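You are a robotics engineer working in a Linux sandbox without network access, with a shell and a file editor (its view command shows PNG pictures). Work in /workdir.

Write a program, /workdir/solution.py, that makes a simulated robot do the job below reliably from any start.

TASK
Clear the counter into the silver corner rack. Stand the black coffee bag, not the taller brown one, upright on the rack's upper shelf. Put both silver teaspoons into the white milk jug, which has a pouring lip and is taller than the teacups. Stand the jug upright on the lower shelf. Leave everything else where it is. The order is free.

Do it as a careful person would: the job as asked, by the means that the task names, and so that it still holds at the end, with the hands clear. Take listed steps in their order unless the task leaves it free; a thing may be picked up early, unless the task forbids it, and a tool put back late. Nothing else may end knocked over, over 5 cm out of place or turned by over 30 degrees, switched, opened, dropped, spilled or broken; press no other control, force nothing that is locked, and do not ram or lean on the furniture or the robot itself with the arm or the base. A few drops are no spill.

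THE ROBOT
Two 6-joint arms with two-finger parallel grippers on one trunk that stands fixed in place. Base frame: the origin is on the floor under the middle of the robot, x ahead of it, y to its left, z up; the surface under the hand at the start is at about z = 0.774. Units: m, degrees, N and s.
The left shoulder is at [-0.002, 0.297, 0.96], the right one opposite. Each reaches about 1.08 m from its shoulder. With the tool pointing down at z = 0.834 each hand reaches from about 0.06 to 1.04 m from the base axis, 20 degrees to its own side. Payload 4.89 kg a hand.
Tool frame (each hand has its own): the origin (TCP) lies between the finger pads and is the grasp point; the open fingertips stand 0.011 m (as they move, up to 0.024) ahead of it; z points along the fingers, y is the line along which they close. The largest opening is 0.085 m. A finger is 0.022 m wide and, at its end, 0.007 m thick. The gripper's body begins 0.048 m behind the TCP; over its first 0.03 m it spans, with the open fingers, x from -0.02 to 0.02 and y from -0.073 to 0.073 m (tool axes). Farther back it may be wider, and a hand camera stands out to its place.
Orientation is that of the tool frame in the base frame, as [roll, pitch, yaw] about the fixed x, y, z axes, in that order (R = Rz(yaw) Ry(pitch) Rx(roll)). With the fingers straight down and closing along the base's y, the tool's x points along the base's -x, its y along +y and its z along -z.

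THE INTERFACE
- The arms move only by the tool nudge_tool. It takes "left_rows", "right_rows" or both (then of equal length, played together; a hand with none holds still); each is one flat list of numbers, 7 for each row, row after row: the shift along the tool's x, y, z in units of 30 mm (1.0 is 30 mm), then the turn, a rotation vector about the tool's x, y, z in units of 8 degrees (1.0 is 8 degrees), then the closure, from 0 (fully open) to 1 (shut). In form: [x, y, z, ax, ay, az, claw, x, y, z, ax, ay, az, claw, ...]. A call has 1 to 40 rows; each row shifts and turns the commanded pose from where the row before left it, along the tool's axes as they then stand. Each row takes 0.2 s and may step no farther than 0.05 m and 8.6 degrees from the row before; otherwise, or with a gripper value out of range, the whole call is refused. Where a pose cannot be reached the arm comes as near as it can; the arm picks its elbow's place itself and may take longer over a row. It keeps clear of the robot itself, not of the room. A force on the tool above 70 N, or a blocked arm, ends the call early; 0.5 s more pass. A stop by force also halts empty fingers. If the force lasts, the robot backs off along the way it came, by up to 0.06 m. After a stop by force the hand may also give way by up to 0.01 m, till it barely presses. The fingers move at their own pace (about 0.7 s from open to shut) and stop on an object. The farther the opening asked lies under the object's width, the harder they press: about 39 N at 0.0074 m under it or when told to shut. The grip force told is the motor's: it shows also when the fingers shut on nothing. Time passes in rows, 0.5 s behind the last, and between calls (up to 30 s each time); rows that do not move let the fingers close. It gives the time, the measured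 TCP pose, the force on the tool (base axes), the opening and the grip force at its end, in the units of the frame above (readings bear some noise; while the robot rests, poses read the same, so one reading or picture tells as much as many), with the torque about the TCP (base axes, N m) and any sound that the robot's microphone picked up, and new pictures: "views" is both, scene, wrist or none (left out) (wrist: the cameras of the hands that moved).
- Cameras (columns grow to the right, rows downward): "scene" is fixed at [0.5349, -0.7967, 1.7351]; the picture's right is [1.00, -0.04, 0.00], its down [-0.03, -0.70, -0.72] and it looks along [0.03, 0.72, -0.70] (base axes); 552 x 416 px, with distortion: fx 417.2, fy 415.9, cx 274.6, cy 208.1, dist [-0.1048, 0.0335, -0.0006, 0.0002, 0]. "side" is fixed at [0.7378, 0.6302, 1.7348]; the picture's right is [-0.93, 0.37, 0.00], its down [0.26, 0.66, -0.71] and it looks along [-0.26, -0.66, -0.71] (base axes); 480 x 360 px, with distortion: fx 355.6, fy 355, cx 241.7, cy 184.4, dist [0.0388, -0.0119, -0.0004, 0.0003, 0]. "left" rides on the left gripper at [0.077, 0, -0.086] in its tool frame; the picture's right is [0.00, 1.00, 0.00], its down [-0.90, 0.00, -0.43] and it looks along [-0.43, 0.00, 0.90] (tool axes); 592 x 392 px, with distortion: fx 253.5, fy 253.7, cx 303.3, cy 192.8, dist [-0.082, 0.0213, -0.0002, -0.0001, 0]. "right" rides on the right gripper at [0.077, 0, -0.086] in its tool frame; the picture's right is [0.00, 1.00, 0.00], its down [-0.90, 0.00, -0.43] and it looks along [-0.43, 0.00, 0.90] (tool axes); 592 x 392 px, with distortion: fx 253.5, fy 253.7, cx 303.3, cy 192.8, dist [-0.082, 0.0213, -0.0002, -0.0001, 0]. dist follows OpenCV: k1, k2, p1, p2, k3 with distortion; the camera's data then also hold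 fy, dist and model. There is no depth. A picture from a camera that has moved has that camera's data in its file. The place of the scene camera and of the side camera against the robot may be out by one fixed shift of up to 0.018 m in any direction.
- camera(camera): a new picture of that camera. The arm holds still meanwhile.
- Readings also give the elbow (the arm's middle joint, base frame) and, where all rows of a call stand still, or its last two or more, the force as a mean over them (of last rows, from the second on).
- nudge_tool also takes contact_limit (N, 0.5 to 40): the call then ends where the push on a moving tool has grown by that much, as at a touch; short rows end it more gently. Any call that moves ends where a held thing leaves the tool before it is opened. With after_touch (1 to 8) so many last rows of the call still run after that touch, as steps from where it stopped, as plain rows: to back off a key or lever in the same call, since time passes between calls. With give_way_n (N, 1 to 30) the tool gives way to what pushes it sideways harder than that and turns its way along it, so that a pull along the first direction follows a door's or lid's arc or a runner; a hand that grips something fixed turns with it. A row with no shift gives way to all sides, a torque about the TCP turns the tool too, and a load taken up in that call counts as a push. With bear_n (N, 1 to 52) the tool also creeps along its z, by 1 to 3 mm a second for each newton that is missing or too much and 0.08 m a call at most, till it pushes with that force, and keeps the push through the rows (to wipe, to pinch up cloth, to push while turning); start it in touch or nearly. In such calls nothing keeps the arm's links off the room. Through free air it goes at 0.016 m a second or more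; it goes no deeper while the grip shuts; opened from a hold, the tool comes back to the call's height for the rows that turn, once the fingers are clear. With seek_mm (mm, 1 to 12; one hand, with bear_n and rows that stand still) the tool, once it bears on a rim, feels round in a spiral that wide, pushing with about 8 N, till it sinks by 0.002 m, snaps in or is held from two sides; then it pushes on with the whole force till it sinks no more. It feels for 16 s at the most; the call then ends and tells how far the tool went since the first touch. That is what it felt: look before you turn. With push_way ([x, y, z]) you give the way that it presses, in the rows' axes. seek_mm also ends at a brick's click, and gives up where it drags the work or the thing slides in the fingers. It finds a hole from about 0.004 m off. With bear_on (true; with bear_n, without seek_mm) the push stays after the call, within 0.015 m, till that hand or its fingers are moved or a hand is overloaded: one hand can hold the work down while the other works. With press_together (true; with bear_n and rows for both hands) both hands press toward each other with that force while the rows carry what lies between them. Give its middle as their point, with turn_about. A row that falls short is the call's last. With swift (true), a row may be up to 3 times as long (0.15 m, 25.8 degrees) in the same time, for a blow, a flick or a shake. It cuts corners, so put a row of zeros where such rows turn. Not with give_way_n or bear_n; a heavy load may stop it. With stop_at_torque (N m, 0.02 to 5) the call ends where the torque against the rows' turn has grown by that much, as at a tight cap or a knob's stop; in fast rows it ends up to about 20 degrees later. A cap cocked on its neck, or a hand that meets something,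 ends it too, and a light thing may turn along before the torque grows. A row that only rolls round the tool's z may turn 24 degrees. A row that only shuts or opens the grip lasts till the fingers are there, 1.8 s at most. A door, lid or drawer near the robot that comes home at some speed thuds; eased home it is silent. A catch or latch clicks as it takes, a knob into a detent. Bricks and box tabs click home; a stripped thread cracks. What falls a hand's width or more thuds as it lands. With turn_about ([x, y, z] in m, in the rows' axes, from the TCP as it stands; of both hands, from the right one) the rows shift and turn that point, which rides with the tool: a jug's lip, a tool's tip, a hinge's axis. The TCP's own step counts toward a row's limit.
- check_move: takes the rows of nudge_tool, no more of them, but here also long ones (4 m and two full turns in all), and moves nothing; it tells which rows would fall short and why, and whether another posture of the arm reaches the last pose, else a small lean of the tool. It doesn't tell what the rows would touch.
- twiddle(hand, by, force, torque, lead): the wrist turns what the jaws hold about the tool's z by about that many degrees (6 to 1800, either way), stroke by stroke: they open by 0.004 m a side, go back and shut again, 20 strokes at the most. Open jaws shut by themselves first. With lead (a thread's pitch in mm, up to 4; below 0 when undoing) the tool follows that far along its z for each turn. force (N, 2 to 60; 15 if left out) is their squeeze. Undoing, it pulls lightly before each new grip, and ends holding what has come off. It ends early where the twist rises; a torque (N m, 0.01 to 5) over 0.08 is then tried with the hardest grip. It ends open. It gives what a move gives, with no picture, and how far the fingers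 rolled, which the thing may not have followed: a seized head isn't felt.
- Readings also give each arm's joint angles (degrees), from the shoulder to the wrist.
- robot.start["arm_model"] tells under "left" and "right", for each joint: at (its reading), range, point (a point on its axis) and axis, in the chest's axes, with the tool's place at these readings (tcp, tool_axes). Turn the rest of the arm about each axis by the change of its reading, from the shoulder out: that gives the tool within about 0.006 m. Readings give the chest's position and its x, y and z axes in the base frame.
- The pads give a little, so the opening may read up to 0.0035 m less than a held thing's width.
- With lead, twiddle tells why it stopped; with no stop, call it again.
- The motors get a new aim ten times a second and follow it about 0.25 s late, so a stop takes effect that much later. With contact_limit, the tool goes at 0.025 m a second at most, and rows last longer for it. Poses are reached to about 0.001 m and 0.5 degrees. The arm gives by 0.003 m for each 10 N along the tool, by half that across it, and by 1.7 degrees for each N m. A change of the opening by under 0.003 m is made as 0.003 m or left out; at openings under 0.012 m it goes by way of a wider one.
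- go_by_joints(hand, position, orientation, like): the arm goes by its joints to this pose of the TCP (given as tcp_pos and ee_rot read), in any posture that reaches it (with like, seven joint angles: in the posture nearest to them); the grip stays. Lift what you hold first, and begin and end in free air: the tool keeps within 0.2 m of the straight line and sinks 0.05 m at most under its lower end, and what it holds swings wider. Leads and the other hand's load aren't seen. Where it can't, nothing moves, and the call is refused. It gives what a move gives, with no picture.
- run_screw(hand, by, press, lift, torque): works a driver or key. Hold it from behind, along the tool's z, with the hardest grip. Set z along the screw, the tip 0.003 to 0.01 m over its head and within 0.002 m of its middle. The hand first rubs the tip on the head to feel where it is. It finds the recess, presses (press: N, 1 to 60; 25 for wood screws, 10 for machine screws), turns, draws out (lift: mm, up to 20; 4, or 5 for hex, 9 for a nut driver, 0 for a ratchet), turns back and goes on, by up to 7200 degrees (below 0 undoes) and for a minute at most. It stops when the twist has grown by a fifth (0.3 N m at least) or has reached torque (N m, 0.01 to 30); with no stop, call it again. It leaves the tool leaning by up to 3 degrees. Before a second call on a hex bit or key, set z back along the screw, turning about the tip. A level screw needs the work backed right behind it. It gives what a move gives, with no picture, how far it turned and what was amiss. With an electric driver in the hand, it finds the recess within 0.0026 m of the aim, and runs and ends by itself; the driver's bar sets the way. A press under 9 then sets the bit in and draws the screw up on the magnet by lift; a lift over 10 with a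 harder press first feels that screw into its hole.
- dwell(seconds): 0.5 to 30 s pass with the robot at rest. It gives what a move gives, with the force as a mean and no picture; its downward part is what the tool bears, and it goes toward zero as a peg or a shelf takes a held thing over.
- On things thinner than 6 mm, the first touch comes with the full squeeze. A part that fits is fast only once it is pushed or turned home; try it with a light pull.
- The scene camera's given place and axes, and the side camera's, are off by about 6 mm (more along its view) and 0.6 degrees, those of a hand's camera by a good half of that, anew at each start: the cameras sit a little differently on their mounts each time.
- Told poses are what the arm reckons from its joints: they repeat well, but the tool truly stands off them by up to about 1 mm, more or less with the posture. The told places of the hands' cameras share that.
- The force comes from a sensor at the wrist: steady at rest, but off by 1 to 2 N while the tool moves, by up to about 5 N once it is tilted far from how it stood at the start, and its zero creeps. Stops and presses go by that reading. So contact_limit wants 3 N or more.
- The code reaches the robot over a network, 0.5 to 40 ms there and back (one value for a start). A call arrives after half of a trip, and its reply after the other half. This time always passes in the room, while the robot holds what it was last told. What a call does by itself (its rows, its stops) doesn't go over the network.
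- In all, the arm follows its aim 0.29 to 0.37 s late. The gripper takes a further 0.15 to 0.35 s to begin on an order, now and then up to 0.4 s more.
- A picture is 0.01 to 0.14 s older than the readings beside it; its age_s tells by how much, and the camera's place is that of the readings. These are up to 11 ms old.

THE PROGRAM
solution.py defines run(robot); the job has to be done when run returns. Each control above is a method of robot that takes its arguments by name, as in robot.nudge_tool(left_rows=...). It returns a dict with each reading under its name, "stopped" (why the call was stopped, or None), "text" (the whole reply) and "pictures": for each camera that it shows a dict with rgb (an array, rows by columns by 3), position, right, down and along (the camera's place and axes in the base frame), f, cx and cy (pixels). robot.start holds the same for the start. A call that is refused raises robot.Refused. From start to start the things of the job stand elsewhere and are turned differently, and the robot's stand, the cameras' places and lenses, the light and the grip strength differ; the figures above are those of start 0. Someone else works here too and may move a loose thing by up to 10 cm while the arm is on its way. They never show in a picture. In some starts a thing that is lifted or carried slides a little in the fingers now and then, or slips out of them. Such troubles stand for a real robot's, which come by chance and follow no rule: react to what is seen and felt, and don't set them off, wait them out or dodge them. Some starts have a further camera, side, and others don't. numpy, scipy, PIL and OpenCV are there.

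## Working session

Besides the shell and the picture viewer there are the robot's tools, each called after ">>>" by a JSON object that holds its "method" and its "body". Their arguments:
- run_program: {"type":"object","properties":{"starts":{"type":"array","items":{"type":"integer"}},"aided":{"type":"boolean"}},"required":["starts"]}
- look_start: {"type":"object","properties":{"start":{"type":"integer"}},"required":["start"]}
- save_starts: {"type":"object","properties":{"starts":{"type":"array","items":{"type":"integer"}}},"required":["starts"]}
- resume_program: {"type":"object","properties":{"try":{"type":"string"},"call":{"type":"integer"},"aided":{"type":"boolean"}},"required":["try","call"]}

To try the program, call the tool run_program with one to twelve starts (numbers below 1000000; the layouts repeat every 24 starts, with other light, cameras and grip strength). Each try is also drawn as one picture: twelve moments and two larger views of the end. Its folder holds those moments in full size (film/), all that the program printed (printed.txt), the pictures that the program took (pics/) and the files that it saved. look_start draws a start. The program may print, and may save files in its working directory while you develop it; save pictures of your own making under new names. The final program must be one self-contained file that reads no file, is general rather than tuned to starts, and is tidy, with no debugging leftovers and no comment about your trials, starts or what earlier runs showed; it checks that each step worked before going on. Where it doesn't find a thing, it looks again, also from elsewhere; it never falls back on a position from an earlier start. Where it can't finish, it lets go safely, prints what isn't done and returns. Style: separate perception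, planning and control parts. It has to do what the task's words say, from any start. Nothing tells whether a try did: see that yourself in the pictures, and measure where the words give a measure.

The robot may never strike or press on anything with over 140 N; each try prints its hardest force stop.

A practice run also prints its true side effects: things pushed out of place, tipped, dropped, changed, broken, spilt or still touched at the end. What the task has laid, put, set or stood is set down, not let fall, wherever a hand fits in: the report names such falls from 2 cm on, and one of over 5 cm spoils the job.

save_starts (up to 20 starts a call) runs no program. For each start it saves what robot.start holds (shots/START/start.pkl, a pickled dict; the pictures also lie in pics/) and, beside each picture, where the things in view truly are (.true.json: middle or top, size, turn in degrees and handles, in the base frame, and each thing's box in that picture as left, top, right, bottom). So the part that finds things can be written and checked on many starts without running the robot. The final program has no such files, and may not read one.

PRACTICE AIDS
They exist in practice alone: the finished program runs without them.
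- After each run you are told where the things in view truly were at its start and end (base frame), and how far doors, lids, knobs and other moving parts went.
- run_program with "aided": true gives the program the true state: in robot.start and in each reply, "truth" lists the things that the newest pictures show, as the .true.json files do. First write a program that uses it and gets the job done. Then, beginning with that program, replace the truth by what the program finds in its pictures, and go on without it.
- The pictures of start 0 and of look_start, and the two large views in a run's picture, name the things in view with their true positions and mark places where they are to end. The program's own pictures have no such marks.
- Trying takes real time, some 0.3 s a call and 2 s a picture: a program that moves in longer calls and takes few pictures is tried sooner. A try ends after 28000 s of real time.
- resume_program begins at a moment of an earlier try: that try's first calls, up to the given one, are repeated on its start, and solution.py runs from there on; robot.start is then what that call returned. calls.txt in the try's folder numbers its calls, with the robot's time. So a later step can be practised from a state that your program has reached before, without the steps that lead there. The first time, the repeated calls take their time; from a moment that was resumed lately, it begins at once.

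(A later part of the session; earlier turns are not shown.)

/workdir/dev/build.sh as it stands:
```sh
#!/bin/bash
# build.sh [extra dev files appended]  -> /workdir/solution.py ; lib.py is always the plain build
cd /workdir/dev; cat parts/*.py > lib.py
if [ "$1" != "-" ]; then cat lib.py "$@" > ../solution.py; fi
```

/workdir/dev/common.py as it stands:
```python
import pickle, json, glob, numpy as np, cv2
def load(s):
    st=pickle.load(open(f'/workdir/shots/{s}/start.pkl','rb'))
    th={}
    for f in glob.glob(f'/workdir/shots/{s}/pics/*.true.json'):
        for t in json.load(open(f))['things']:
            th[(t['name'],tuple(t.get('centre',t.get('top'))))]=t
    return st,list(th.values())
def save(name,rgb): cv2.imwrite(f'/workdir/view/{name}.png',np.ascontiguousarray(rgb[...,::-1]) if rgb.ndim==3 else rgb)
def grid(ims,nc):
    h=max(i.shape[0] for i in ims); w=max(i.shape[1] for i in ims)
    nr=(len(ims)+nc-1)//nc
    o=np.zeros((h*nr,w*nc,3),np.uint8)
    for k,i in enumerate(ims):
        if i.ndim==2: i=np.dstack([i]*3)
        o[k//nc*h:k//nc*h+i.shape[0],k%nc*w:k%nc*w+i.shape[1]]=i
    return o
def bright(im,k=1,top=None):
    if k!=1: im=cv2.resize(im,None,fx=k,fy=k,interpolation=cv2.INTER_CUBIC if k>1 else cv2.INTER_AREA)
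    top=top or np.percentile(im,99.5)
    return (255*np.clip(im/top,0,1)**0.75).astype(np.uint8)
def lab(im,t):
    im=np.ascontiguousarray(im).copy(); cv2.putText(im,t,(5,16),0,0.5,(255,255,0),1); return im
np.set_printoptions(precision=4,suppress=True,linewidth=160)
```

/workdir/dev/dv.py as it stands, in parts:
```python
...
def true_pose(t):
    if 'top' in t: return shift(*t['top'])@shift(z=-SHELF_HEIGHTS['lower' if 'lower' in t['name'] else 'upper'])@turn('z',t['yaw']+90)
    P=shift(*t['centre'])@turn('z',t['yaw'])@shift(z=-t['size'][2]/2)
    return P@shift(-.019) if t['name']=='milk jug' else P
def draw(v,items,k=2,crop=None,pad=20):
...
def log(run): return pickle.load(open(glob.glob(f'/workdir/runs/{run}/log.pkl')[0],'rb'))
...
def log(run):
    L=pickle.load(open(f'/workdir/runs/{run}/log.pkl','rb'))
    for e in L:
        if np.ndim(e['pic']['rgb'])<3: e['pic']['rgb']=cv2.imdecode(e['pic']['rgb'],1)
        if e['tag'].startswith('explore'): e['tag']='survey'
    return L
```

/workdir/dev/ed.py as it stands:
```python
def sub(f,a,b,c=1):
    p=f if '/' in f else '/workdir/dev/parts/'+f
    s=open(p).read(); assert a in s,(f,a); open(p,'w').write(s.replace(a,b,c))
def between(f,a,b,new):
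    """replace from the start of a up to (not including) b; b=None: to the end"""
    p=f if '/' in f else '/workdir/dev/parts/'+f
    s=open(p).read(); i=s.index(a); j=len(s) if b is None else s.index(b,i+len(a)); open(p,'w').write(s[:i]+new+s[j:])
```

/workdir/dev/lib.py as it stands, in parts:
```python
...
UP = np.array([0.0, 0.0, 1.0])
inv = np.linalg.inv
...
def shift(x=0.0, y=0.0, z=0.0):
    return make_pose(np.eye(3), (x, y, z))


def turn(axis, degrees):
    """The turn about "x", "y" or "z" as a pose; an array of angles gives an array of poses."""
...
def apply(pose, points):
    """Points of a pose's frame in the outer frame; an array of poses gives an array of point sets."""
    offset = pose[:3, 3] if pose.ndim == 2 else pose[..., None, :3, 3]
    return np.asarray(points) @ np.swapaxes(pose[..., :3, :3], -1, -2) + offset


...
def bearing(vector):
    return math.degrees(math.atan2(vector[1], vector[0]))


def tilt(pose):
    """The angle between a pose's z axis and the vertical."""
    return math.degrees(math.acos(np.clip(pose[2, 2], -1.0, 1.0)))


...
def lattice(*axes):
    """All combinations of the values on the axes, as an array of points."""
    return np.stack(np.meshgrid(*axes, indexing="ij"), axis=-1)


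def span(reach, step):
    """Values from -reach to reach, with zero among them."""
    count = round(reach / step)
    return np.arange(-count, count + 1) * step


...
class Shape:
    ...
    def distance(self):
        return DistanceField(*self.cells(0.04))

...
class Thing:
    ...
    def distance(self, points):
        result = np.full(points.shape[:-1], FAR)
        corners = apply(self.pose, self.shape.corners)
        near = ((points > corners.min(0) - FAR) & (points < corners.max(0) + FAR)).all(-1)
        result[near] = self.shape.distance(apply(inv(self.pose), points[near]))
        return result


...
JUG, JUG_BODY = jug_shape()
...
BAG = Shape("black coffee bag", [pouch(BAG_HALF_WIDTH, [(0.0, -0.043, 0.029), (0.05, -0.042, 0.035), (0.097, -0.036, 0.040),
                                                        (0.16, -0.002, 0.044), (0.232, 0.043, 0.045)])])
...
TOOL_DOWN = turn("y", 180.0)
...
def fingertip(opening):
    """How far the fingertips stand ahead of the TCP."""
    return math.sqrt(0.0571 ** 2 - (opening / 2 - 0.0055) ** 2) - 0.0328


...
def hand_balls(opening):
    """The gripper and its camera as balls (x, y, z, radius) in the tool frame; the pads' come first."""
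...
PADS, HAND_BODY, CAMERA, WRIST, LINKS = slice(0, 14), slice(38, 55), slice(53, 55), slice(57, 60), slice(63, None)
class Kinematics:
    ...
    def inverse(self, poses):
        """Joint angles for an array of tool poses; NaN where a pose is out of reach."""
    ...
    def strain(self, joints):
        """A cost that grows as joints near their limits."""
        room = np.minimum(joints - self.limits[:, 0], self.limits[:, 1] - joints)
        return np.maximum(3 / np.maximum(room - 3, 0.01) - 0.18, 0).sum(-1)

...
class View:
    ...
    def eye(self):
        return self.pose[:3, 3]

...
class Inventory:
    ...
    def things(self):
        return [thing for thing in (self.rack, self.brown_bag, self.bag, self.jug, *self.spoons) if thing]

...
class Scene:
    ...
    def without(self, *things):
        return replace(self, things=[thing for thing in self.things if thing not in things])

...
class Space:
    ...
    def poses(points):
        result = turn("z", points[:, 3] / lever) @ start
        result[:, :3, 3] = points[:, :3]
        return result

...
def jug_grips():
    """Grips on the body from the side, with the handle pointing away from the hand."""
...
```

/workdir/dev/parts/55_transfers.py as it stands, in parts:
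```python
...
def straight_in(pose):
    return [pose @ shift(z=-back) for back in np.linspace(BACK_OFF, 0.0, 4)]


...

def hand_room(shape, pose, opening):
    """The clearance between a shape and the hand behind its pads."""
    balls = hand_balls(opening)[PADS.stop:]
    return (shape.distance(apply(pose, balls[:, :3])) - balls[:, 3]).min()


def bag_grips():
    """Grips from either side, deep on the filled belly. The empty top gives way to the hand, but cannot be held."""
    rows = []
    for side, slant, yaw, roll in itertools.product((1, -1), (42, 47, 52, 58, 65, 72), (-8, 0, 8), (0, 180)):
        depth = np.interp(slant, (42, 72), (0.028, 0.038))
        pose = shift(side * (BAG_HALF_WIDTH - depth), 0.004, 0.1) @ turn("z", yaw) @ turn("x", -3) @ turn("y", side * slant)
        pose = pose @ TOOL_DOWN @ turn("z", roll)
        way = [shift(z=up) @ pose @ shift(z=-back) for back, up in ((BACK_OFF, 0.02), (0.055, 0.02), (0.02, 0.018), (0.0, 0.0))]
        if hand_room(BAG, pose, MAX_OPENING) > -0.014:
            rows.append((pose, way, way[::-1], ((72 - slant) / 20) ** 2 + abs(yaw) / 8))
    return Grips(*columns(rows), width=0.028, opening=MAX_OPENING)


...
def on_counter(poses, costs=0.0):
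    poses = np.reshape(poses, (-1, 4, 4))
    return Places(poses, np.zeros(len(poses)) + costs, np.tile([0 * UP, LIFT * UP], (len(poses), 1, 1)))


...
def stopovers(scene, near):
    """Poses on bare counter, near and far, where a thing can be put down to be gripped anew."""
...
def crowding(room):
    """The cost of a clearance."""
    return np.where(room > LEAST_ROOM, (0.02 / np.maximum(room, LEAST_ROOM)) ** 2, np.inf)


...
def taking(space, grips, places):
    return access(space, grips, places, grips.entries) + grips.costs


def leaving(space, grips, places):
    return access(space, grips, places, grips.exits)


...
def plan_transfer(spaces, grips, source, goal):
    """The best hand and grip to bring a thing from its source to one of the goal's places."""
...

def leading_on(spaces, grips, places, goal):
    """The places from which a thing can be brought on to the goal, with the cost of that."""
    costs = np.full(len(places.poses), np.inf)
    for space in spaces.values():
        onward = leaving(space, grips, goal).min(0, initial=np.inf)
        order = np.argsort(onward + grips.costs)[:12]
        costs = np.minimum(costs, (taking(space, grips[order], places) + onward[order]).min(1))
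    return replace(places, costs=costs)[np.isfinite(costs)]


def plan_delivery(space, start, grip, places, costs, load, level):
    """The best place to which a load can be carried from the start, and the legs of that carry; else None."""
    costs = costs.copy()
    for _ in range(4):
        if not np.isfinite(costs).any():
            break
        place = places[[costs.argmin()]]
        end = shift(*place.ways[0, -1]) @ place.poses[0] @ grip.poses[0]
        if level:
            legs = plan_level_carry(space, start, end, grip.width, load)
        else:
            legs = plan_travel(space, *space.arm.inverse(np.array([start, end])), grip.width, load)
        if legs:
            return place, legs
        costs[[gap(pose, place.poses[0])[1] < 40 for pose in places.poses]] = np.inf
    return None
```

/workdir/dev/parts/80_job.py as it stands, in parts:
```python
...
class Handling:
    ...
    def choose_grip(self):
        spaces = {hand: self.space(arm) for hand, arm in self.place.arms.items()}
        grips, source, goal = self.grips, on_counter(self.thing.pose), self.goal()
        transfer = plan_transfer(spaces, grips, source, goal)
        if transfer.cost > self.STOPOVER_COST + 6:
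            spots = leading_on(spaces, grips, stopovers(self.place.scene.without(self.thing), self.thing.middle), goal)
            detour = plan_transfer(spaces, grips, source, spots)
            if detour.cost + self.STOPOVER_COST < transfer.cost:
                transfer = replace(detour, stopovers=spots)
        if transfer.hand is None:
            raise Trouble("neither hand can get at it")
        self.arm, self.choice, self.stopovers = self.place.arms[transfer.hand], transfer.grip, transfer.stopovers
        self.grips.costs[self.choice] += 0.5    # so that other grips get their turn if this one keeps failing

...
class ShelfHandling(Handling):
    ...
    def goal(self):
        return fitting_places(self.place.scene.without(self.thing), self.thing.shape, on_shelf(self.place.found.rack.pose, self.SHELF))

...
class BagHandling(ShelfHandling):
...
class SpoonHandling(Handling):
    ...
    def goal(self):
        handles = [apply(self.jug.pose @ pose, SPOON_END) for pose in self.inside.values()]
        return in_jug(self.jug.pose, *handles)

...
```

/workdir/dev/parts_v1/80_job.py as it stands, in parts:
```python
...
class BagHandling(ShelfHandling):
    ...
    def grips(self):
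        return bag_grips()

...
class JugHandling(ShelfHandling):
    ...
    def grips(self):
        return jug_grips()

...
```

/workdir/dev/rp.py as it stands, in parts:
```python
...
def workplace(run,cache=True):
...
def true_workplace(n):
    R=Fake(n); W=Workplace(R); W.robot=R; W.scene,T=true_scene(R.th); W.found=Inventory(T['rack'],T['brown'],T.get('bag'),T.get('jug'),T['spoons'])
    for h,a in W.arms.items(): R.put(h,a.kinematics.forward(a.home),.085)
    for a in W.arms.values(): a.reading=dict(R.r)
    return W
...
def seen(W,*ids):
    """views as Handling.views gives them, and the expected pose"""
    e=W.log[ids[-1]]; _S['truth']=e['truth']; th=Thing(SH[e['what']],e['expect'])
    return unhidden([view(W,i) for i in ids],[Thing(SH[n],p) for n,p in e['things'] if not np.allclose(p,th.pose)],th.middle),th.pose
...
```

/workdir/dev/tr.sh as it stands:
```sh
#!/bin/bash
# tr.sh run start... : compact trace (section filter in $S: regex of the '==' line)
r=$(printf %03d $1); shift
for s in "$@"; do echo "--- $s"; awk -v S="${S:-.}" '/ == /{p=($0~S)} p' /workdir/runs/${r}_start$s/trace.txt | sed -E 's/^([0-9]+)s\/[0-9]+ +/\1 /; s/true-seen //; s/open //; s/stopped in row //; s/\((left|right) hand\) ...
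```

```bash
cd /workdir/dev && export OMP_NUM_THREADS=1 && cp -r parts parts_v2 && cat > e1.py <<'E'
from ed import *
F='55_transfers.py'
sub(F,"depth = np.interp(slant, (42, 72), (0.028, 0.038))","depth = np.interp(slant, (42, 58), (0.032, 0.04))")
sub(F,"0.004, 0.1) @ turn(\"z\", yaw)","0.004, 0.088) @ turn(\"z\", yaw)")
sub(F,"((72 - slant) / 20) ** 2 + abs(yaw) / 8","((62 - slant) / 10) ** 2 + abs(yaw) / 8")
sub(F,"width=0.028","width=0.045")
between(F,"def leading_on(","def plan_delivery(",'''def onward_costs(spaces, grips, places, goal):
    """For each place, the cost of bringing a thing on from there to the goal."""
    costs = np.full(len(places.poses), np.inf)
    for space in spaces.values():
        onward = leaving(space, grips, goal).min(0, initial=np.inf)
        order = np.argsort(onward + grips.costs)[:16]
        costs = np.minimum(costs, (taking(space, grips[order], places) + onward[order]).min(1))
    return costs


''')
s=open('parts/'+F).read().rstrip('\n')+'''


def pushed_round(point, direction, angles):
    """A bag's poses, relative to its first, as a finger at a point of its side turns it on the counter."""
    middle, mean_radius = np.array([0.0, -0.005, 0.0]), 0.037    # of its bottom
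    lever = np.cross(point - middle, direction)[2]
    pivot = middle + mean_radius ** 2 / lever * np.cross(UP, direction)
    return shift(*pivot) @ turn("z", np.sign(lever) * angles) @ shift(*-pivot)


def pushing_tools(point, direction):
    """Poses of the shut hand in which only its fingertips touch the bag, at that point."""
    azimuth, slant, roll = lattice(span(60, 30), (10, 20, 30, 45, 60), np.arange(0, 360, 45)).reshape(-1, 3).T
    attitudes = turn("z", bearing(-direction) + azimuth) @ turn("y", slant) @ TOOL_DOWN @ turn("z", roll)
    tools = shift(*point - 0.008 * direction) @ attitudes @ shift(z=-fingertip(0.0))
    return tools[[hand_room(BAG, tool, 0.0) > 0.003 for tool in tools]]


@dataclass
class Push:
    cost: float
    hand: str = None
    path: np.ndarray = None     # of the tool: in, round and out again
    result: np.ndarray = None   # the bag's likely pose after it


def plan_push(spaces, grips, pose, goal):
    """The push low down near a corner that turns the standing bag best for a grip; the cost includes that grip's."""
    best, angles, scene = Push(np.inf), np.arange(0, 71, 10), spaces["right"].scene
    for side, (x, y, heading) in itertools.product((1, -1), ((0.059, -0.028, 200), (0.059, 0.02, 180), (0.045, 0.033, 270))):
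        point, direction = np.array([(x, y, 0.035), turn("z", heading)[:3, 0]]) * (side, 1, 1)
        stages = pose @ pushed_round(point, direction, angles)
        skins = apply(stages, BAG.skin)
        room = replace(scene, wall=None).distance(skins).min(1)
        clear = np.logical_and.accumulate((room >= min(room[0], 0.01)) & (scene.distance(skins).min(1) > -0.025))
        gains = np.where(clear & (angles > 10), onward_costs(spaces, grips, on_counter(stages), goal), np.inf)
        tools = pushing_tools(point, direction)
        beside = shift(*-0.012 * direction) @ tools[:, None] @ straight_in(np.eye(4))
        for last, (hand, space) in itertools.product(np.nonzero(gains < best.cost)[0], spaces.items()):
            paths = np.concatenate([pose @ beside, stages[:last + 1] @ tools[:, None], stages[last] @ beside[:, ::-1]], axis=1)
            joints = space.arm.inverse(paths)
            costs = gains[last] + crowding(space.room(joints, 0.0).min(1)) + 2 * np.nan_to_num(space.arm.strain(joints)).max(1)
            if costs.min() < best.cost:
                best = Push(costs.min(), hand, paths[costs.argmin()], stages[last])
    return best
'''
open('parts/'+F,'w').write(s)
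sub('80_job.py',"""            spots = leading_on(spaces, grips, stopovers(self.place.scene.without(self.thing), self.thing.middle), goal)
""","""            spots = stopovers(self.place.scene.without(self.thing), self.thing.middle)
            costs = onward_costs(spaces, grips, spots, goal)
            spots = replace(spots, costs=costs)[np.isfinite(costs)]
""")
E
python e1.py && ./build.sh - && cat > t41.py <<'E'
from rp import *
G=bag_grips(); print(len(G.poses))
def desc(p): return (int(np.sign(p[0,3])),round(np.degrees(np.arccos(-p[2,2]))),'up' if p[2,0]>0 else 'dn')
for n in range(24):
    W=true_workplace(n)
    h=BagHandling(W,W.found.bag); sp={k:h.space(a) for k,a in W.arms.items()}; R=inv(W.found.rack.pose); L=R@h.thing.pose; goal=h.goal()
    t=plan_transfer(sp,G,on_counter(h.thing.pose),goal); out=''
    if t.cost>4:
        t0=time.time(); p=plan_push(sp,G,h.thing.pose,goal); out=f'PUSH {p.cost:.1f} {p.hand} t{time.time()-t0:.0f}'
        if p.hand: T=inv(h.thing.pose)@p.path[4]; out+=f' at {apply(T,(0,0,.024))[:2].round(3)} slant {180-tilt(T):.0f} -> {bearing((R@p.result)[:3,0]):.0f}'
    print(n,L[:2,3].round(2),round(bearing(L[:3,0])),t.hand and t.hand[0],round(t.cost,1),t.hand and desc(G.poses[t.grip]),out)
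E
python t41.py
```

```text
63
0 [-0.05 -0.32] 27 r 1.0 (-1, 58, 'up') 
1 [ 0.09 -0.29] -90 None inf None PUSH inf None t8
2 [-0.04 -0.45] -78 r 7.4 (-1, 47, 'dn') PUSH 1.5 right t7 at [ 0.067 -0.025] slant 30 -> -138
3 [-0.05 -0.27] 135 r 2.0 (1, 52, 'up') 
4 [ 0.01 -0.26] -176 r 1.8 (1, 58, 'dn') 
5 [-0.05 -0.29] -59 r 4.6 (-1, 47, 'up') PUSH 1.5 right t7 at [ 0.067 -0.025] slant 45 -> -129
6 [-0.04 -0.33] 3 r 1.9 (-1, 58, 'dn') 
7 [-0.02 -0.25] 165 r 1.5 (1, 58, 'dn') 
8 [ 0.04 -0.25] 134 r 7.3 (1, 47, 'up') PUSH 1.5 right t4 at [0.067 0.02 ] slant 30 -> 174
9 [-0.02 -0.3 ] 95 None inf None PUSH 1.2 right t9 at [-0.067  0.02 ] slant 45 -> 35
10 [-0.01 -0.27] 21 r 1.4 (-1, 58, 'dn') 
11 [ 0.06 -0.25] 56 r 3.7 (-1, 58, 'up') 
12 [ 0.01 -0.25] 53 r 1.5 (-1, 58, 'dn') 
13 [ 0.07 -0.25] 60 r 7.1 (-1, 47, 'up') PUSH 1.4 right t7 at [-0.067  0.02 ] slant 45 -> 40
14 [-0.03 -0.24] -175 r 1.4 (1, 58, 'dn') 
15 [-0.04 -0.29] 168 r 1.4 (1, 58, 'dn') 
16 [ 0.06 -0.25] 37 r 1.3 (-1, 58, 'up') 
17 [-0.03 -0.29] 168 r 1.4 (1, 58, 'dn') 
18 [ 0.04 -0.28] 14 r 1.6 (-1, 58, 'dn') 
19 [ 0.05 -0.23] -2 r 1.9 (-1, 58, 'dn') 
20 [ 0.03 -0.3 ] 165 r 1.5 (1, 58, 'up') 
21 [-0.03 -0.35] -93 None inf None PUSH 1.2 right t8 at [ 0.067 -0.025] slant 30 -> -143
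22 [ 0.06 -0.31] 22 r 4.3 (-1, 58, 'dn') PUSH 1.8 right t7 at [-0.067  0.02 ] slant 30 -> -18
23 [-0.04 -0.3 ] -101 r 2.7 (1, 58, 'up') 
```

```bash
cd /workdir/dev && export OMP_NUM_THREADS=1 && cat > t42.py <<'E'
from rp import *
np.set_printoptions(precision=1,suppress=True,linewidth=200)
G=bag_grips(); W=true_workplace(1)
h=BagHandling(W,W.found.bag); spaces={k:h.space(a) for k,a in W.arms.items()}; R=inv(W.found.rack.pose); goal=h.goal(); pose=h.thing.pose; scene=spaces['right'].scene
B=inv(pose)@W.found.brown_bag.pose; print('brown in bag frame',B[:2,3]*1e3,bearing(B[:3,0]),'rack',(inv(pose)@W.found.rack.pose)[:2,3]*1e3, 'robot',inv(pose)[:2,3]*1e3)
angles=np.arange(0,71,10)
for side, (x, y, heading) in itertools.product((1, -1), ((0.059, -0.028, 200), (0.059, 0.02, 180), (0.045, 0.033, 270))):
    point, direction = np.array([(x, y, 0.035), turn("z", heading)[:3, 0]]) * (side, 1, 1)
    stages = pose @ pushed_round(point, direction, angles); skins = apply(stages, BAG.skin)
    print(point*1e3,'room',replace(scene, wall=None).distance(skins).min(1)*1e3,'wall',scene.distance(skins).min(1)*1e3,'\n  gain',onward_costs(spaces, G, on_counter(stages), goal))
    tools = pushing_tools(point, direction); beside = shift(*-0.012 * direction) @ tools[:, None] @ straight_in(np.eye(4))
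    paths = np.concatenate([pose @ beside, stages @ tools[:, None]], axis=1); sp=spaces['right']; r=sp.room(sp.arm.inverse(paths),0.)
    print('  hand',len(tools),np.minimum.accumulate(r,1).max(0)*1e3)
E
python t42.py; python -c "
import cv2
a=cv2.imread('/workdir/shots/1/pics/000_scene.png'); cv2.imwrite('/workdir/dev/view/a.png',cv2.resize(a[60:330,250:552],None,fx=1.6,fy=1.6))" || ls /workdir/shots/1/pics; ls view/a.png /workdir/view 2>&1 | head -3
```

```text
brown in bag frame [143.   -3.2] 2.6597673536220224e-15 rack [-292.   -91.2] robot [-275.  -951.2]
[ 59. -28.  35.] room [32.5 30.  30.  32.5 37.5 42.1 47.9 54.3] wall [  7.3  -0.3  -7.6 -13.8 -18.8 -22.5 -24.7 -25.4] 
  gain [ inf  inf  inf  inf  inf  inf 12.5  2.4]
  hand 70 [ 18.5  -1.5 -14.5 -21.5 -21.5 -21.5 -21.5 -21.5 -21.5 -21.5 -21.5 -21.5]
[59. 20. 35.] room [32.5 35.  40.8 39.4 33.2 31.5 35.9 42. ] wall [ 7.3 -0.9 -6.2 -7.9 -6.  -0.5  8.4 20.4] 
  gain [inf inf inf inf inf inf 2.9 1.6]
  hand 70 [   -6.5   -26.5   -29.    -31.5   -31.5   -32.5   -42.5   -57.    -72.    -72.    -72.  -1000. ]
[45. 33. 35.] room [32.5 25.  20.  20.  22.5 30.  40.  51.4] wall [ 7.3  3.5  0.9 -0.1  0.7  3.2  7.3 13. ] 
  gain [inf inf inf inf inf inf inf 3.8]
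  hand 48 [-1000. -1000. -1000. -1000. -1000. -1000. -1000. -1000. -1000. -1000. -1000. -1000.]
[-59. -28.  35.] room [32.5 20.  10.   5.   0.  -2.5 -2.5  5. ] wall [  7.3  -0.3  -7.6 -13.8 -18.8 -22.5 -24.7 -25.4] 
  gain [inf inf inf inf inf 2.7 1.7 3.3]
  hand 66 [-35.9 -38.7 -46.2 -50.6 -50.6 -50.6 -50.6 -50.6 -50.6 -50.6 -50.6 -50.6]
[-59.  20.  35.] room [ 32.5  15.    0.  -12.5 -17.5 -15.   -7.5  -7.5] wall [  7.3  -0.9  -6.2 -12.5 -17.5 -15.   -7.5  -7.5] 
  gain [inf inf inf inf inf inf inf inf]
  hand 64 [    9.     -2.8    -2.9   -10.    -10.    -10.    -10.  -1000.  -1000.  -1000.  -1000.  -1000. ]
[-45.  33.  35.] room [32.5 25.  20.  17.5 15.  12.5 12.5 15. ] wall [ 7.3  3.5  0.9 -0.1  0.7  3.2  7.3 13. ] 
  gain [inf inf inf inf inf 2.3 1.3 1.5]
  hand 48 [-1000. -1000. -1000. -1000. -1000. -1000. -1000. -1000. -1000. -1000. -1000. -1000.]
ls: cannot access 'view/a.png': No such file or directory
/workdir/view:
a.png
```

```bash
cd /workdir/dev && export OMP_NUM_THREADS=1 && python - <<'E'
from ed import *
F='55_transfers.py'
sub(F,"lattice(span(60, 30), (10, 20, 30, 45, 60), np.arange(0, 360, 45))","lattice(span(120, 15), (20, 35, 50, 62), np.arange(0, 360, 45))")
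sub(F,"(0.059, -0.028, 200)","(0.059, -0.031, 195)")
sub(F,"shift(*-0.012 * direction)","shift(*-0.007 * direction)")
sub('./t42.py',"(0.059, -0.028, 200)","(0.059, -0.031, 195)")
sub('./t42.py',"shift(*-0.012 * direction)","shift(*-0.007 * direction)")
E
./build.sh - && python t42.py | grep -A2 -e '-31'
```

```text
[ 59. -31.  35.] room [32.5 30.  30.  32.5 37.5 42.5 48.2 55.4] wall [  7.3  -0.8  -8.5 -15.3 -20.9 -25.1 -27.8 -28.9] 
  gain [ inf  inf  inf  inf  inf  inf 12.9  2.4]
  hand 209 [53.6 31.5 16.   6.2  6.2  6.2  6.2  6.2  3.1  2.  -1.5 -9. ]
--
[-59. -31.  35.] room [32.5 20.  10.   2.5  0.  -2.5  0.   5. ] wall [  7.3  -0.8  -8.5 -15.3 -20.9 -25.1 -27.8 -28.9] 
  gain [inf inf inf inf inf 2.8 1.9 3.5]
  hand 208 [80.  72.6 57.4 38.1 38.1 38.1 38.1 38.  37.1 37.1 32.  12. ]
```

```bash
cd /workdir/dev && export OMP_NUM_THREADS=1 && cat > e2.py <<'E'
from ed import *
F='55_transfers.py'
sub(F,'''def hand_room(shape, pose, opening):
    """The clearance between a shape and the hand behind its pads."""
    balls = hand_balls(opening)[PADS.stop:]
    return (shape.distance(apply(pose, balls[:, :3])) - balls[:, 3]).min()''','''def hand_room(shape, tools, opening):
    """The clearance between a shape and the hand behind its pads, for tool poses in the shape's frame."""
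    balls = hand_balls(opening)[PADS.stop:]
    return (shape.distance(apply(tools, balls[:, :3])) - balls[:, 3]).min(-1)''')
between(F,"def pushed_round(",None,'''# Places (x, y) low on one half of the bag, and the headings, for pushes that turn it without tipping it.
BAG_PUSHES = [(0.059, -0.029, 195), (0.059, 0.02, 180), (0.045, 0.033, 270)]


@dataclass
class Push:
    cost: float
    hand: str = None
    path: np.ndarray = None     # of the tool: in, round and out again
    result: np.ndarray = None   # the bag's likely pose after it


def pushed_round(pose, wall, point, direction):
    """The poses that the standing bag goes through as a finger pushes a point of it in a direction (both in its frame)."""
    middle, mean_radius = np.array([0.0, -0.005, 0.0]), 0.037    # of its bottom
    lever = np.cross(point - middle, direction)[2]
    pivot = middle + mean_radius ** 2 / lever * np.cross(UP, direction)
    stages = pose @ shift(*pivot) @ turn("z", np.sign(lever) * np.arange(0, 71, 10)) @ shift(*-pivot)
    overlaps = apply(inv(wall) @ stages, BAG.corners)[..., 0].max(1) - 0.008
    stages[:, :3, 3] -= np.outer(np.maximum(overlaps - max(overlaps[0], 0.0), 0.0), wall[:3, 0])
    return stages


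def push_paths(stages, point, direction):
    """Paths of the shut hand, one for each attitude, on which its fingertips alone push the bag through the stages."""
    azimuth, slant, roll = lattice(np.arange(0, 360, 15), (20, 35, 50, 62), np.arange(0, 360, 45)).reshape(-1, 3).T
    attitudes = (turn("z", azimuth) @ turn("y", slant) @ TOOL_DOWN @ turn("z", roll) @ shift(z=-fingertip(0.0)))[:, None]
    touching, beside = (np.array([shift(*apply(stage, point - off * direction)) for stage in stages]) for off in (0.008, 0.015))
    attitudes = attitudes[hand_room(BAG, inv(stages) @ touching @ attitudes, 0.0).min(1) > 0.003]
    way = attitudes @ straight_in(np.eye(4))
    return np.concatenate([beside[0] @ way, touching @ attitudes, beside[-1] @ way[:, ::-1]], axis=1)


def path_costs(space, paths, opening):
    costs = np.zeros(len(paths))
    for poses in np.moveaxis(paths, 1, 0):
        keep = np.isfinite(costs)
        joints = space.arm.inverse(poses[keep])
        costs[keep] = np.maximum(costs[keep], crowding(space.room(joints, opening)) + 2 * np.nan_to_num(space.arm.strain(joints)))
    return costs


def plan_push(spaces, grips, pose, goal):
    """The push that turns the standing bag best for a grip; its cost includes that of the transfer after it."""
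    scene, options = spaces["right"].scene, []
    for side, (x, y, heading) in itertools.product((1, -1), BAG_PUSHES):
        point, direction = np.array([(x, y, 0.035), turn("z", heading)[:3, 0]]) * (side, 1, 1)
        stages = pushed_round(pose, scene.wall, point, direction)
        room = replace(scene, wall=None).distance(apply(stages, BAG.skin)).min(1)
        stages = stages[np.logical_and.accumulate(room >= min(room[0], 0.012))]
        costs = onward_costs(spaces, grips, on_counter(stages), goal)
        options += [(costs[last], stages[:last + 1], point, direction) for last in range(2, len(stages))]
    best = Push(np.inf)
    for (onward, stages, *contact), (hand, space) in itertools.product(sorted(options, key=lambda option: option[0]), spaces.items()):
        if onward + 0.5 < best.cost:
            paths = push_paths(stages, *contact)
            costs = onward + path_costs(space, paths, 0.0)
            if costs.min(initial=np.inf) < best.cost:
                best = Push(costs.min(), hand, paths[costs.argmin()], stages[-1])
    return best
''')
E
python e2.py && ./build.sh - && python t41.py | grep PUSH
```

```text
1 [ 0.09 -0.29] -90 None inf None PUSH inf None t8
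2 [-0.04 -0.45] -78 r 7.4 (-1, 47, 'dn') PUSH 1.5 right t6 at [ 0.067 -0.027] slant 35 -> -138
5 [-0.05 -0.29] -59 r 4.6 (-1, 47, 'up') PUSH 1.2 right t7 at [ 0.067 -0.027] slant 35 -> -129
8 [ 0.04 -0.25] 134 r 7.3 (1, 47, 'up') PUSH 1.5 right t4 at [0.067 0.02 ] slant 35 -> 174
9 [-0.02 -0.3 ] 95 None inf None PUSH 1.1 right t9 at [-0.067  0.02 ] slant 35 -> 35
13 [ 0.07 -0.25] 60 r 7.1 (-1, 47, 'up') PUSH 1.4 right t8 at [-0.067  0.02 ] slant 35 -> 40
21 [-0.03 -0.35] -93 None inf None PUSH 1.2 right t8 at [ 0.067 -0.027] slant 35 -> -143
22 [ 0.06 -0.31] 22 r 4.3 (-1, 58, 'dn') PUSH 1.7 right t8 at [-0.067  0.02 ] slant 35 -> -18
```

```bash
cd /workdir/dev && export OMP_NUM_THREADS=1 && cat > t42.py <<'E'
from rp import *
np.set_printoptions(precision=0,suppress=True,linewidth=200)
G=bag_grips(); W=true_workplace(1)
h=BagHandling(W,W.found.bag); spaces={k:h.space(a) for k,a in W.arms.items()}; R=inv(W.found.rack.pose); goal=h.goal(); pose=h.thing.pose; scene=spaces['right'].scene; sp=spaces['right']
for side, (x, y, heading) in itertools.product((1, -1), BAG_PUSHES[:1]):
    point, direction = np.array([(x, y, 0.035), turn("z", heading)[:3, 0]]) * (side, 1, 1)
    stages = pushed_round(pose,scene.wall,point, direction); skins = apply(stages, BAG.skin)
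    print(point*1e3,'room',replace(scene, wall=None).distance(skins).min(1)*1e3,'\n  gain',onward_costs(spaces, G, on_counter(stages), goal),(inv(pose)@stages[-1])[:2,3]*1e3)
    paths = push_paths(stages,point, direction); r=sp.room(sp.arm.inverse(paths),0.)
    print('  hand',len(paths),np.minimum.accumulate(r,1).max(0)*1e3)
    k=r.min(1).argmax(); T=inv(pose)@paths[k,4]; print(r[k]*1e3,bearing(-T[:3,2]),180-tilt(T))
    for t in scene.things[:2]:
        c,rad=sp.arm.balls(sp.arm.inverse(paths[k]),0.); d=t.distance(c)-rad; print(t.shape.name,d.min(1)*1e3,d.argmin(1))
E
python t42.py
```

```text
[ 59. -29.  35.] room [32. 30. 30. 32. 37. 41. 44. 49.] 
  gain [inf inf inf inf inf inf  4.  2.] [-34. -11.]
  hand 104 [44. 22.  7. -1. -1. -1. -1. -1. -1. -1. -1. -1. -1. -1. -1. -1.]
[43. 20.  6. -1.  5. 22. 25. 25. 25. 25. 25. 38. 25. 57. 77. 78.] -88.00000000000001 50.0
corner rack [5. 5. 5. 5. 5. 5. 5. 5. 5. 5. 5. 5. 5. 5. 5. 5.] [69 69 69 69 69 69 69 69 69 69 69 69 69 69 69 69]
brown coffee bag [ 5.  5.  5. -1.  5.  5.  5.  5.  5.  5.  5.  5.  5.  5.  5.  5.] [69 69 69 24 24 69 69 69 69 69 69 69 69 69 69 69]
[-59. -29.  35.] room [32. 20. 10.  2. -2. -5. -5. -2.] 
  gain [inf inf inf inf inf  2.  2.  3.] [ 34. -11.]
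  hand 96 [80. 66. 55. 37. 37. 37. 37. 37. 37. 37. 37. 37. 37. 37. 37. 37.]
[64. 55. 48. 37. 37. 38. 38. 38. 38. 38. 38. 38. 38. 57. 72. 71.] -103.00000000000001 50.0
corner rack [5. 5. 5. 5. 5. 5. 5. 5. 5. 5. 5. 5. 5. 5. 5. 5.] [69 69 69 69 69 69 69 69 69 69 69 69 69 69 69 69]
brown coffee bag [5. 5. 5. 5. 5. 5. 5. 5. 5. 5. 5. 5. 5. 5. 5. 5.] [69 69 69 69 69 69 69 69 69 69 69 69 69 69 69 69]
```

```bash
cd /workdir/dev && export OMP_NUM_THREADS=1 && python - <<'E'
from ed import *
F='55_transfers.py'
sub(F,"(0.059, -0.029, 195)","(0.059, -0.031, 195)")
sub(F,"for off in (0.008, 0.015)","for off in (0.007, 0.011)")
sub(F,"np.arange(0, 360, 15), (20, 35, 50, 62), np.arange(0, 360, 45)","np.arange(0, 360, 10), (25, 40, 55, 66), np.arange(0, 360, 30)")
E
./build.sh - && python t42.py | head -4;  python t41.py | grep PUSH
```

```text
[ 59. -31.  35.] room [32. 30. 30. 32. 37. 42. 45. 50.] 
  gain [inf inf inf inf inf inf  7.  2.] [-32. -11.]
  hand 297 [63. 44. 27. 14. 14. 12. 10. 10. 10. 10. 10. 10. 10. 10. 10. 10.]
[34. 35. 25. 11. 15. 12. 10. 10. 10. 10. 15. 15. 15. 26. 24. 23.] -117.99999999999999 54.999999999999986
1 [ 0.09 -0.29] -90 None inf None PUSH 6.1 right t9 at [ 0.066 -0.029] slant 55 -> -160
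2 [-0.04 -0.45] -78 r 7.4 (-1, 47, 'dn') PUSH 1.5 right t7 at [ 0.066 -0.029] slant 40 -> -138
5 [-0.05 -0.29] -59 r 4.6 (-1, 47, 'up') PUSH 1.2 right t8 at [ 0.066 -0.029] slant 40 -> -129
8 [ 0.04 -0.25] 134 r 7.3 (1, 47, 'up') PUSH 1.5 right t4 at [0.066 0.02 ] slant 40 -> 174
9 [-0.02 -0.3 ] 95 None inf None PUSH 1.1 right t9 at [-0.066  0.02 ] slant 40 -> 35
13 [ 0.07 -0.25] 60 r 7.1 (-1, 47, 'up') PUSH 1.4 right t7 at [-0.066  0.02 ] slant 40 -> 40
21 [-0.03 -0.35] -93 None inf None PUSH 1.2 right t7 at [ 0.066 -0.029] slant 40 -> -143
22 [ 0.06 -0.31] 22 r 4.3 (-1, 58, 'dn') PUSH 1.7 right t8 at [-0.066  0.02 ] slant 40 -> -18
```

```bash
cd /workdir/dev && export OMP_NUM_THREADS=1 && cat dv.py | head -40; cat > t43.py <<'E'
from rp import *
import glob
for d in sorted(glob.glob('/workdir/runs/0[01][049]_*')):
    run=d.split('/')[-1]
    if not os.path.exists(d+'/log.pkl') or run<'009': continue
    L=pickle.load(open(d+'/log.pkl','rb'))
    ids=[i for i,e in enumerate(L) if e['what']=='milk jug' and e['tag']=='look_ahead']
    print(run,ids)
L=pickle.load(open('/workdir/runs/014_start8/log.pkl','rb')); print([t for t in L[-1]['truth'] if t['name']=='milk jug'][:1])
E
python t43.py; grep -h -A1 "== milk" -A30 /workdir/runs/01[04]_*/trace.txt | grep held | cut -d'#' -f2- | cut -c1-150
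```

```text
from common import *
from lib import *
def true_pose(t):
    if 'top' in t: return shift(*t['top'])@shift(z=-SHELF_HEIGHTS['lower' if 'lower' in t['name'] else 'upper'])@turn('z',t['yaw']+90)
    P=shift(*t['centre'])@turn('z',t['yaw'])@shift(z=-t['size'][2]/2)
    return P@shift(-.019) if t['name']=='milk jug' else P
def draw(v,items,k=2,crop=None,pad=20):
    im=bright((v.rgb/v.white*100).clip(0,255).astype(np.uint8),k); allp=[]
    for sh,P,col in items:
        if sh is RACK:
            for part in sh.parts:
                cv2.polylines(im,[cv2.convexHull(np.round((v.project(apply(P,part))+.5)*k-.5).astype(np.int32))],True,col,1)
            allp.append(v.project(apply(P,sh.corners))); continue
        o=outline(v,sh,P,3); px=v.project(apply(P,o.points)); allp.append(px)
        for p in px: cv2.circle(im,tuple(int(a) for a in np.round((p+.5)*k-.5)),1 if k>1.5 else 0,col,-1)
    if crop:
        px=np.vstack(allp).clip(0,v.grey.shape[::-1]); c=(px.min(0)+px.max(0))/2; r=(px.max(0)-px.min(0)).max()/2+pad; s=crop/(2*r*k)
        im=cv2.warpAffine(im,np.array([[s,0,-(c[0]-r)*k*s],[0,s,-(c[1]-r)*k*s]]),(crop,crop),flags=cv2.INTER_LINEAR)
    return im
CLUT=[(-.24,-.16,.08,.021),(-.28,-.35,.08,.021),(-.27,-.57,.08,.021),(-.30,.28,.055,.03),(-.27,.42,.045,.046),(-.25,.6,.11,.025),(0,.3,.1,.062),(.03,.46,.05,.08)]
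def true_scene(th,tall=None):
    rack=true_pose([t for t in th if 'lower' in t['name']][0]); z=rack[2,3]
    T={'rack':Thing(RACK,rack),'brown':Thing(BROWN_BAG,rack@shift(.088,-.435)@turn('z',-90)),'spoons':[]}
    for t in th:
        if t['name']=='coffee bag' and t['size'][2]<.25: T['bag']=Thing(BAG,true_pose(t))
        if t['name']=='milk jug': T['jug']=Thing(FULL_JUG,true_pose(t))
        if t['name']=='teaspoon': T['spoons'].append(Thing(SPOON,true_pose(t)))
    P=lattice(np.arange(.1,1.3,.005),np.arange(-.9,.9,.005),z+np.arange(0,.2,.005)); Q=apply(inv(rack),P); f=np.zeros(P.shape[:3],bool)
    for x,y,r,h in CLUT: f|=(np.hypot(Q[...,0]-x,Q[...,1]-y)<r)&(Q[...,2]<(tall or h))
    bad=(f|(Q[...,0]<-.645)|(Q[...,0]>.14)|(Q[...,1]>.76)|((Q[...,0]<-.46)&(Q[...,1]<-.44)))[:,:,0]; ok=ndimage.distance_transform_edt(~bad)*.005>.09
    return Scene(z,rack@shift(.143),[T[k] for k in('rack','brown','bag','jug') if k in T]+T['spoons'],DistanceField(f,P[0,0,0],.005),P[::3,::3,0][ok[::3,::3]]),T
def log(run): return pickle.load(open(glob.glob(f'/workdir/runs/{run}/log.pkl')[0],'rb'))
BALL=np.vstack([ring(math.cos(a),math.sin(a),8) for a in np.radians([-65,-22,22,65])])*1.08
def mkview(e,mounts,K):
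    h=e['cam']; P,q,o=e['arms'][h]; v=View(e['pic']['rgb'],Lens.of(e['pic']),P@mounts[h]); parts=[apply(P,p) for p in hand_parts(o)]
    oh='left' if h=='right' else 'right'; c,r=K[oh].balls(e['arms'][oh][1],e['arms'][oh][2])
    parts+=[a+b*BALL for a,b in zip(c,r)]
    v.clear=1-cv2.dilate(v.cover(parts),disc(4)).astype(np.float32); v.e=e; v.tag=e['tag']
    return v
RUNS=['005_start0','005_start3','005_start4','008_start1','008_start2','008_start3','008_start5','008_start6','008_start7']
009_start0 [51, 52]
009_start4 [71, 72]
010_start11 [43, 44]
010_start14 [51, 52]
010_start5 [51, 52]
010_start6 []
014_start13 [51, 52]
014_start19 [58, 59]
014_start2 [49, 50, 57, 58]
014_start20 [188, 189]
014_start21 [77, 78, 79, 80, 81, 82, 83, 84, 85, 86, 87, 88, 89, 90, 91, 92, 93, 94, 95, 96, 97, 98, 99, 100, 101, 102]
014_start3 [91, 92]
014_start6 [43, 44]
014_start7 [238, 239]
014_start8 []
014_start9 [77, 78, 91, 92]
[{'name': 'milk jug', 'centre': [0.789, -0.105, 0.846], 'size': [0.115, 0.075, 0.1], 'yaw': 30.0, 'tilt': 37, 'foot_top_z': [0.768, 0.924], 'handles': [[0.82, -0.089, 0.888]]}]
44 held 0.41/1.2 [ 3. -0. -1. -0.  3. -0.] true-seen [-1.  1. -3.] yaw 0 tilt 0/2
52 held 0.32/1.2 [ 3. -0.  2. -0.  1. -0.] true-seen [-2. -5.  1.] yaw -8 tilt 0/1
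52 held 0.38/1.3 [ 3. -0.  1. -0.  2.  0.] true-seen [-1. -1.  0.] yaw -2 tilt 0/2
52 held 0.44/0.9 [-1. -0. -1.  0.  1. -0.] true-seen [-1.  1. -5.] yaw -1 tilt 0/1
59 held 0.44/0.9 [ 4. -0.  1. -0.  1.  0.] true-seen [ 0. -0.  0.] yaw -5 tilt 1/1
50 held 0.40/1.0 [-1. -1.  2.  0.  0. -0.] true-seen [ 1. -0.  1.] yaw 0 tilt 1/1
58 held 0.43/0.9 [-0. -0. -2.  0.  2.  0.] true-seen [-0.  0.  1.] yaw 1 tilt 0/2
189 held 0.35/1.1 [ 4. -0.  1. -0. -0.  1.] true-seen [-1. -1.  1.] yaw 2 tilt 2/1
78 held 0.15/1.0 [10.  0.  6.  0. -0. -0.] true-seen [ -5.   1. -22.] yaw -3 tilt 1/1
80 held 0.17/0.9 [ 7. -0.  5.  0.  7. -0.] true-seen [ 24. -16.  -0.] yaw 13 tilt 48/7
82 held 0.13/0.9 [ 6.  0.  4.  0. 12. -0.] true-seen [ 24. -17.   4.] yaw 14 tilt 49/12
84 held 0.15/0.9 [ 7. -1.  6. -0.  5.  0.] true-seen [ 23. -15.   3.] yaw 16 tilt 52/6
86 held 0.14/1.0 [ 7. -0.  5.  0.  5. -0.] true-seen [ 23. -16.  -1.] yaw 14 tilt 49/5
88 held 0.13/0.7 [ -3.   0.  -2.  -0. -12.   0.] true-seen [ 16. -11. -25.] yaw 13 tilt 48/12
90 held 0.16/0.7 [ -3.   0.  -2.  -0. -13.   0.] true-seen [ 15. -11. -26.] yaw 13 tilt 48/13
92 held 0.49/1.1 [ 5. -0.  1.  0. -1. -0.] true-seen [-1.  1.  0.] yaw -1 tilt 0/2
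44 held 0.30/1.1 [  2.   0.   3.  -0. -12.  -0.] true-seen [ 3.  2. -4.] yaw 0 tilt 3/12
239 held 0.39/0.9 [ 3.  0.  0.  0.  0. -0.] true-seen [-1. -1. -1.] yaw -3 tilt 1/0
316s/519      stop stopped in row 10 (right hand): the held thing left the tool; the commanded pose is now th [-0.5, 1.0, -0.3] 0.0
316s/519   TROUBLE stopped in row 10 (right hand): the held thing left the tool; the commanded pose is now the measured in 
78 held 0.51/1.2 [ 2.  0. -1. -0. -4. -0.] true-seen [ 1. -0. -1.] yaw -0 tilt 0/4
92 held 0.44/0.9 [ 0. -0. -1.  0.  1. -0.] true-seen [-0. -0. -4.] yaw -2 tilt 1/1
```

```bash
cd /workdir/dev && export OMP_NUM_THREADS=1 && cat > t44.py <<'E'
from rp import *
G=jug_grips(); ims=[]
for run,i in(('014_start6',43),('014_start21',77),('014_start21',79),('010_start14',51)):
    W=workplace(run); V,P=seen(W,i,i+1); e=W.log[i]; tool=e['arms'][e['cam']][0]
    t=[t for t in W.log[i+1]['truth'] if t['name']=='milk jug'][0]; T=true_pose(t)
    ims+=[draw(v,[(JUG,T,(0,255,0))],2,250,25) for v in V]
save('a',grid(ims,4))
E
python t44.py; grep -n "def save" -A4 common.py; grep -n "def grid" -A6 common.py
```

```text
9:def save(name,rgb): cv2.imwrite(f'/workdir/view/{name}.png',np.ascontiguousarray(rgb[...,::-1]) if rgb.ndim==3 else rgb)
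10-def grid(ims,nc):
11-    h=max(i.shape[0] for i in ims); w=max(i.shape[1] for i in ims)
12-    nr=(len(ims)+nc-1)//nc
13-    o=np.zeros((h*nr,w*nc,3),np.uint8)
10:def grid(ims,nc):
11-    h=max(i.shape[0] for i in ims); w=max(i.shape[1] for i in ims)
12-    nr=(len(ims)+nc-1)//nc
13-    o=np.zeros((h*nr,w*nc,3),np.uint8)
14-    for k,i in enumerate(ims):
15-        if i.ndim==2: i=np.dstack([i]*3)
16-        o[k//nc*h:k//nc*h+i.shape[0],k%nc*w:k%nc*w+i.shape[1]]=i
```

View /workdir/view/a.png

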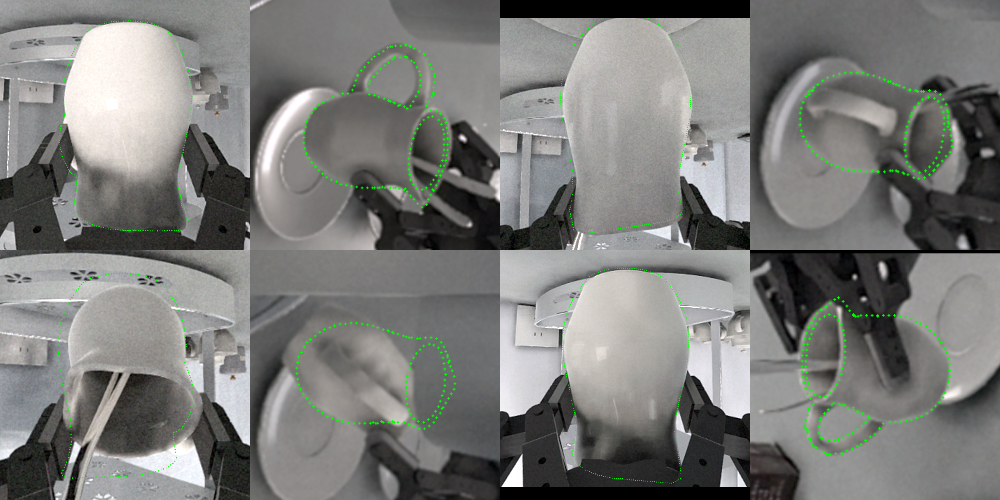

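```bash
cd /workdir/dev && S=teaspoon W=150 ./tr.sh 14 3 7 | grep -v neither | grep -v "plan None" | head -40; grep -n "" /workdir/runs/014_start3/calls.txt | sed -n '70,80p' | cut -c1-120;  grep -n "" /workdir/runs/014_start7/calls.txt | awk 'NR>1' | cut -c1-60 | wc -l
```

```text
--- 3
132 == teaspoon
147 #19 spoon 0.75/1.0 moved 2 [-0 -0 -1] yaw -0
149 #20 spoon 0.73/1.0 moved 1 [0 -0 -1] yaw -0
151 #21 spoon 0.14/1.0 moved 12 [77 11 -1] yaw 0 tilt 18/0
151 TROUBLE it is not where it was expected in take
169 #24 find_spoons ['0.82/3.0 [0.463 0.102 0.773] 17', '0.79/2.0 [0.435 -0.046 0.773] 149']
180 #25 spoon 0.71/1.0 moved 1 [-1 1 -1] yaw 1 tilt 18/0
182 #26 spoon 0.71/1.0 moved 0 [-1 1 -1] yaw 1 tilt 18/0
184 #27 spoon 0.68/1.0 moved 1 [-0 1 -1] yaw -1 tilt 18/0
186 #28 spoon 0.60/1.0 moved 1 [-2 1 -1] yaw 1 tilt 18/0
189 stop 10 touch [0.4, -0.2, 0.0] 0.0175
191 delivery (([0.635, -0.009, 0.85 ]), 45, 3)
208 TROUBLE it is not between the fingers in 
210 SOUND ['heard: thud']
228 #31 find_spoons []
269 #41 find_spoons []
269 == teaspoon
286 #44 find_spoons ['0.78/3.0 [0.436 -0.047 0.773] 149']
293 #47 find_spoons ['0.80/3.0 [0.436 -0.047 0.773] 150']
300 #50 find_spoons ['0.79/3.0 [0.437 -0.047 0.773] 149']
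307 #53 find_spoons ['0.80/3.0 [0.437 -0.047 0.773] 150']
313 #56 find_spoons ['0.78/3.0 [0.436 -0.047 0.773] 149']
320 #59 find_spoons ['0.79/3.0 [0.436 -0.047 0.773] 150']
327 #62 find_spoons ['0.78/3.0 [0.437 -0.047 0.773] 149']
334 #65 find_spoons ['0.80/3.0 [0.437 -0.047 0.773] 150']
340 #68 find_spoons ['0.79/3.0 [0.436 -0.047 0.773] 149']
347 #71 find_spoons ['0.80/3.0 [0.436 -0.046 0.773] 150']
354 #74 find_spoons ['0.78/3.0 [0.437 -0.047 0.773] 150']
361 #77 find_spoons ['0.80/3.0 [0.437 -0.047 0.773] 150']
367 #80 find_spoons ['0.79/3.0 [0.437 -0.047 0.773] 148']
374 #83 find_spoons ['0.80/3.0 [0.437 -0.047 0.773] 150']
381 #86 find_spoons ['0.79/3.0 [0.437 -0.047 0.773] 149']
--- 7
904 == teaspoon
921 #172 spoon 0.68/1.0 moved 3 [1 -1 0] yaw -2 tilt 13/0
922 #173 spoon 0.66/1.0 moved 1 [2 -1 0] yaw -1 tilt 13/0
924 #174 spoon 0.63/1.0 moved 1 [2 -1 0] yaw 0 tilt 13/0
926 #175 spoon 0.56/1.0 moved 1 [1 -1 0] yaw -2 tilt 13/0
929 stop 10 touch[-0.4, 1.2, 0.1] 0.0179
70:70 165.3 s camera
71:71 168.8 s nudge_tool
72:72 168.8 s camera
73:73 174.3 s nudge_tool
74:74 175.2 s nudge_tool
75:75 177.2 s nudge_tool
76:76 180.1 s nudge_tool
77:77 180.1 s camera
78:78 182.0 s nudge_tool
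79:79 182.0 s camera
80:80 184.0 s nudge_tool
575
```

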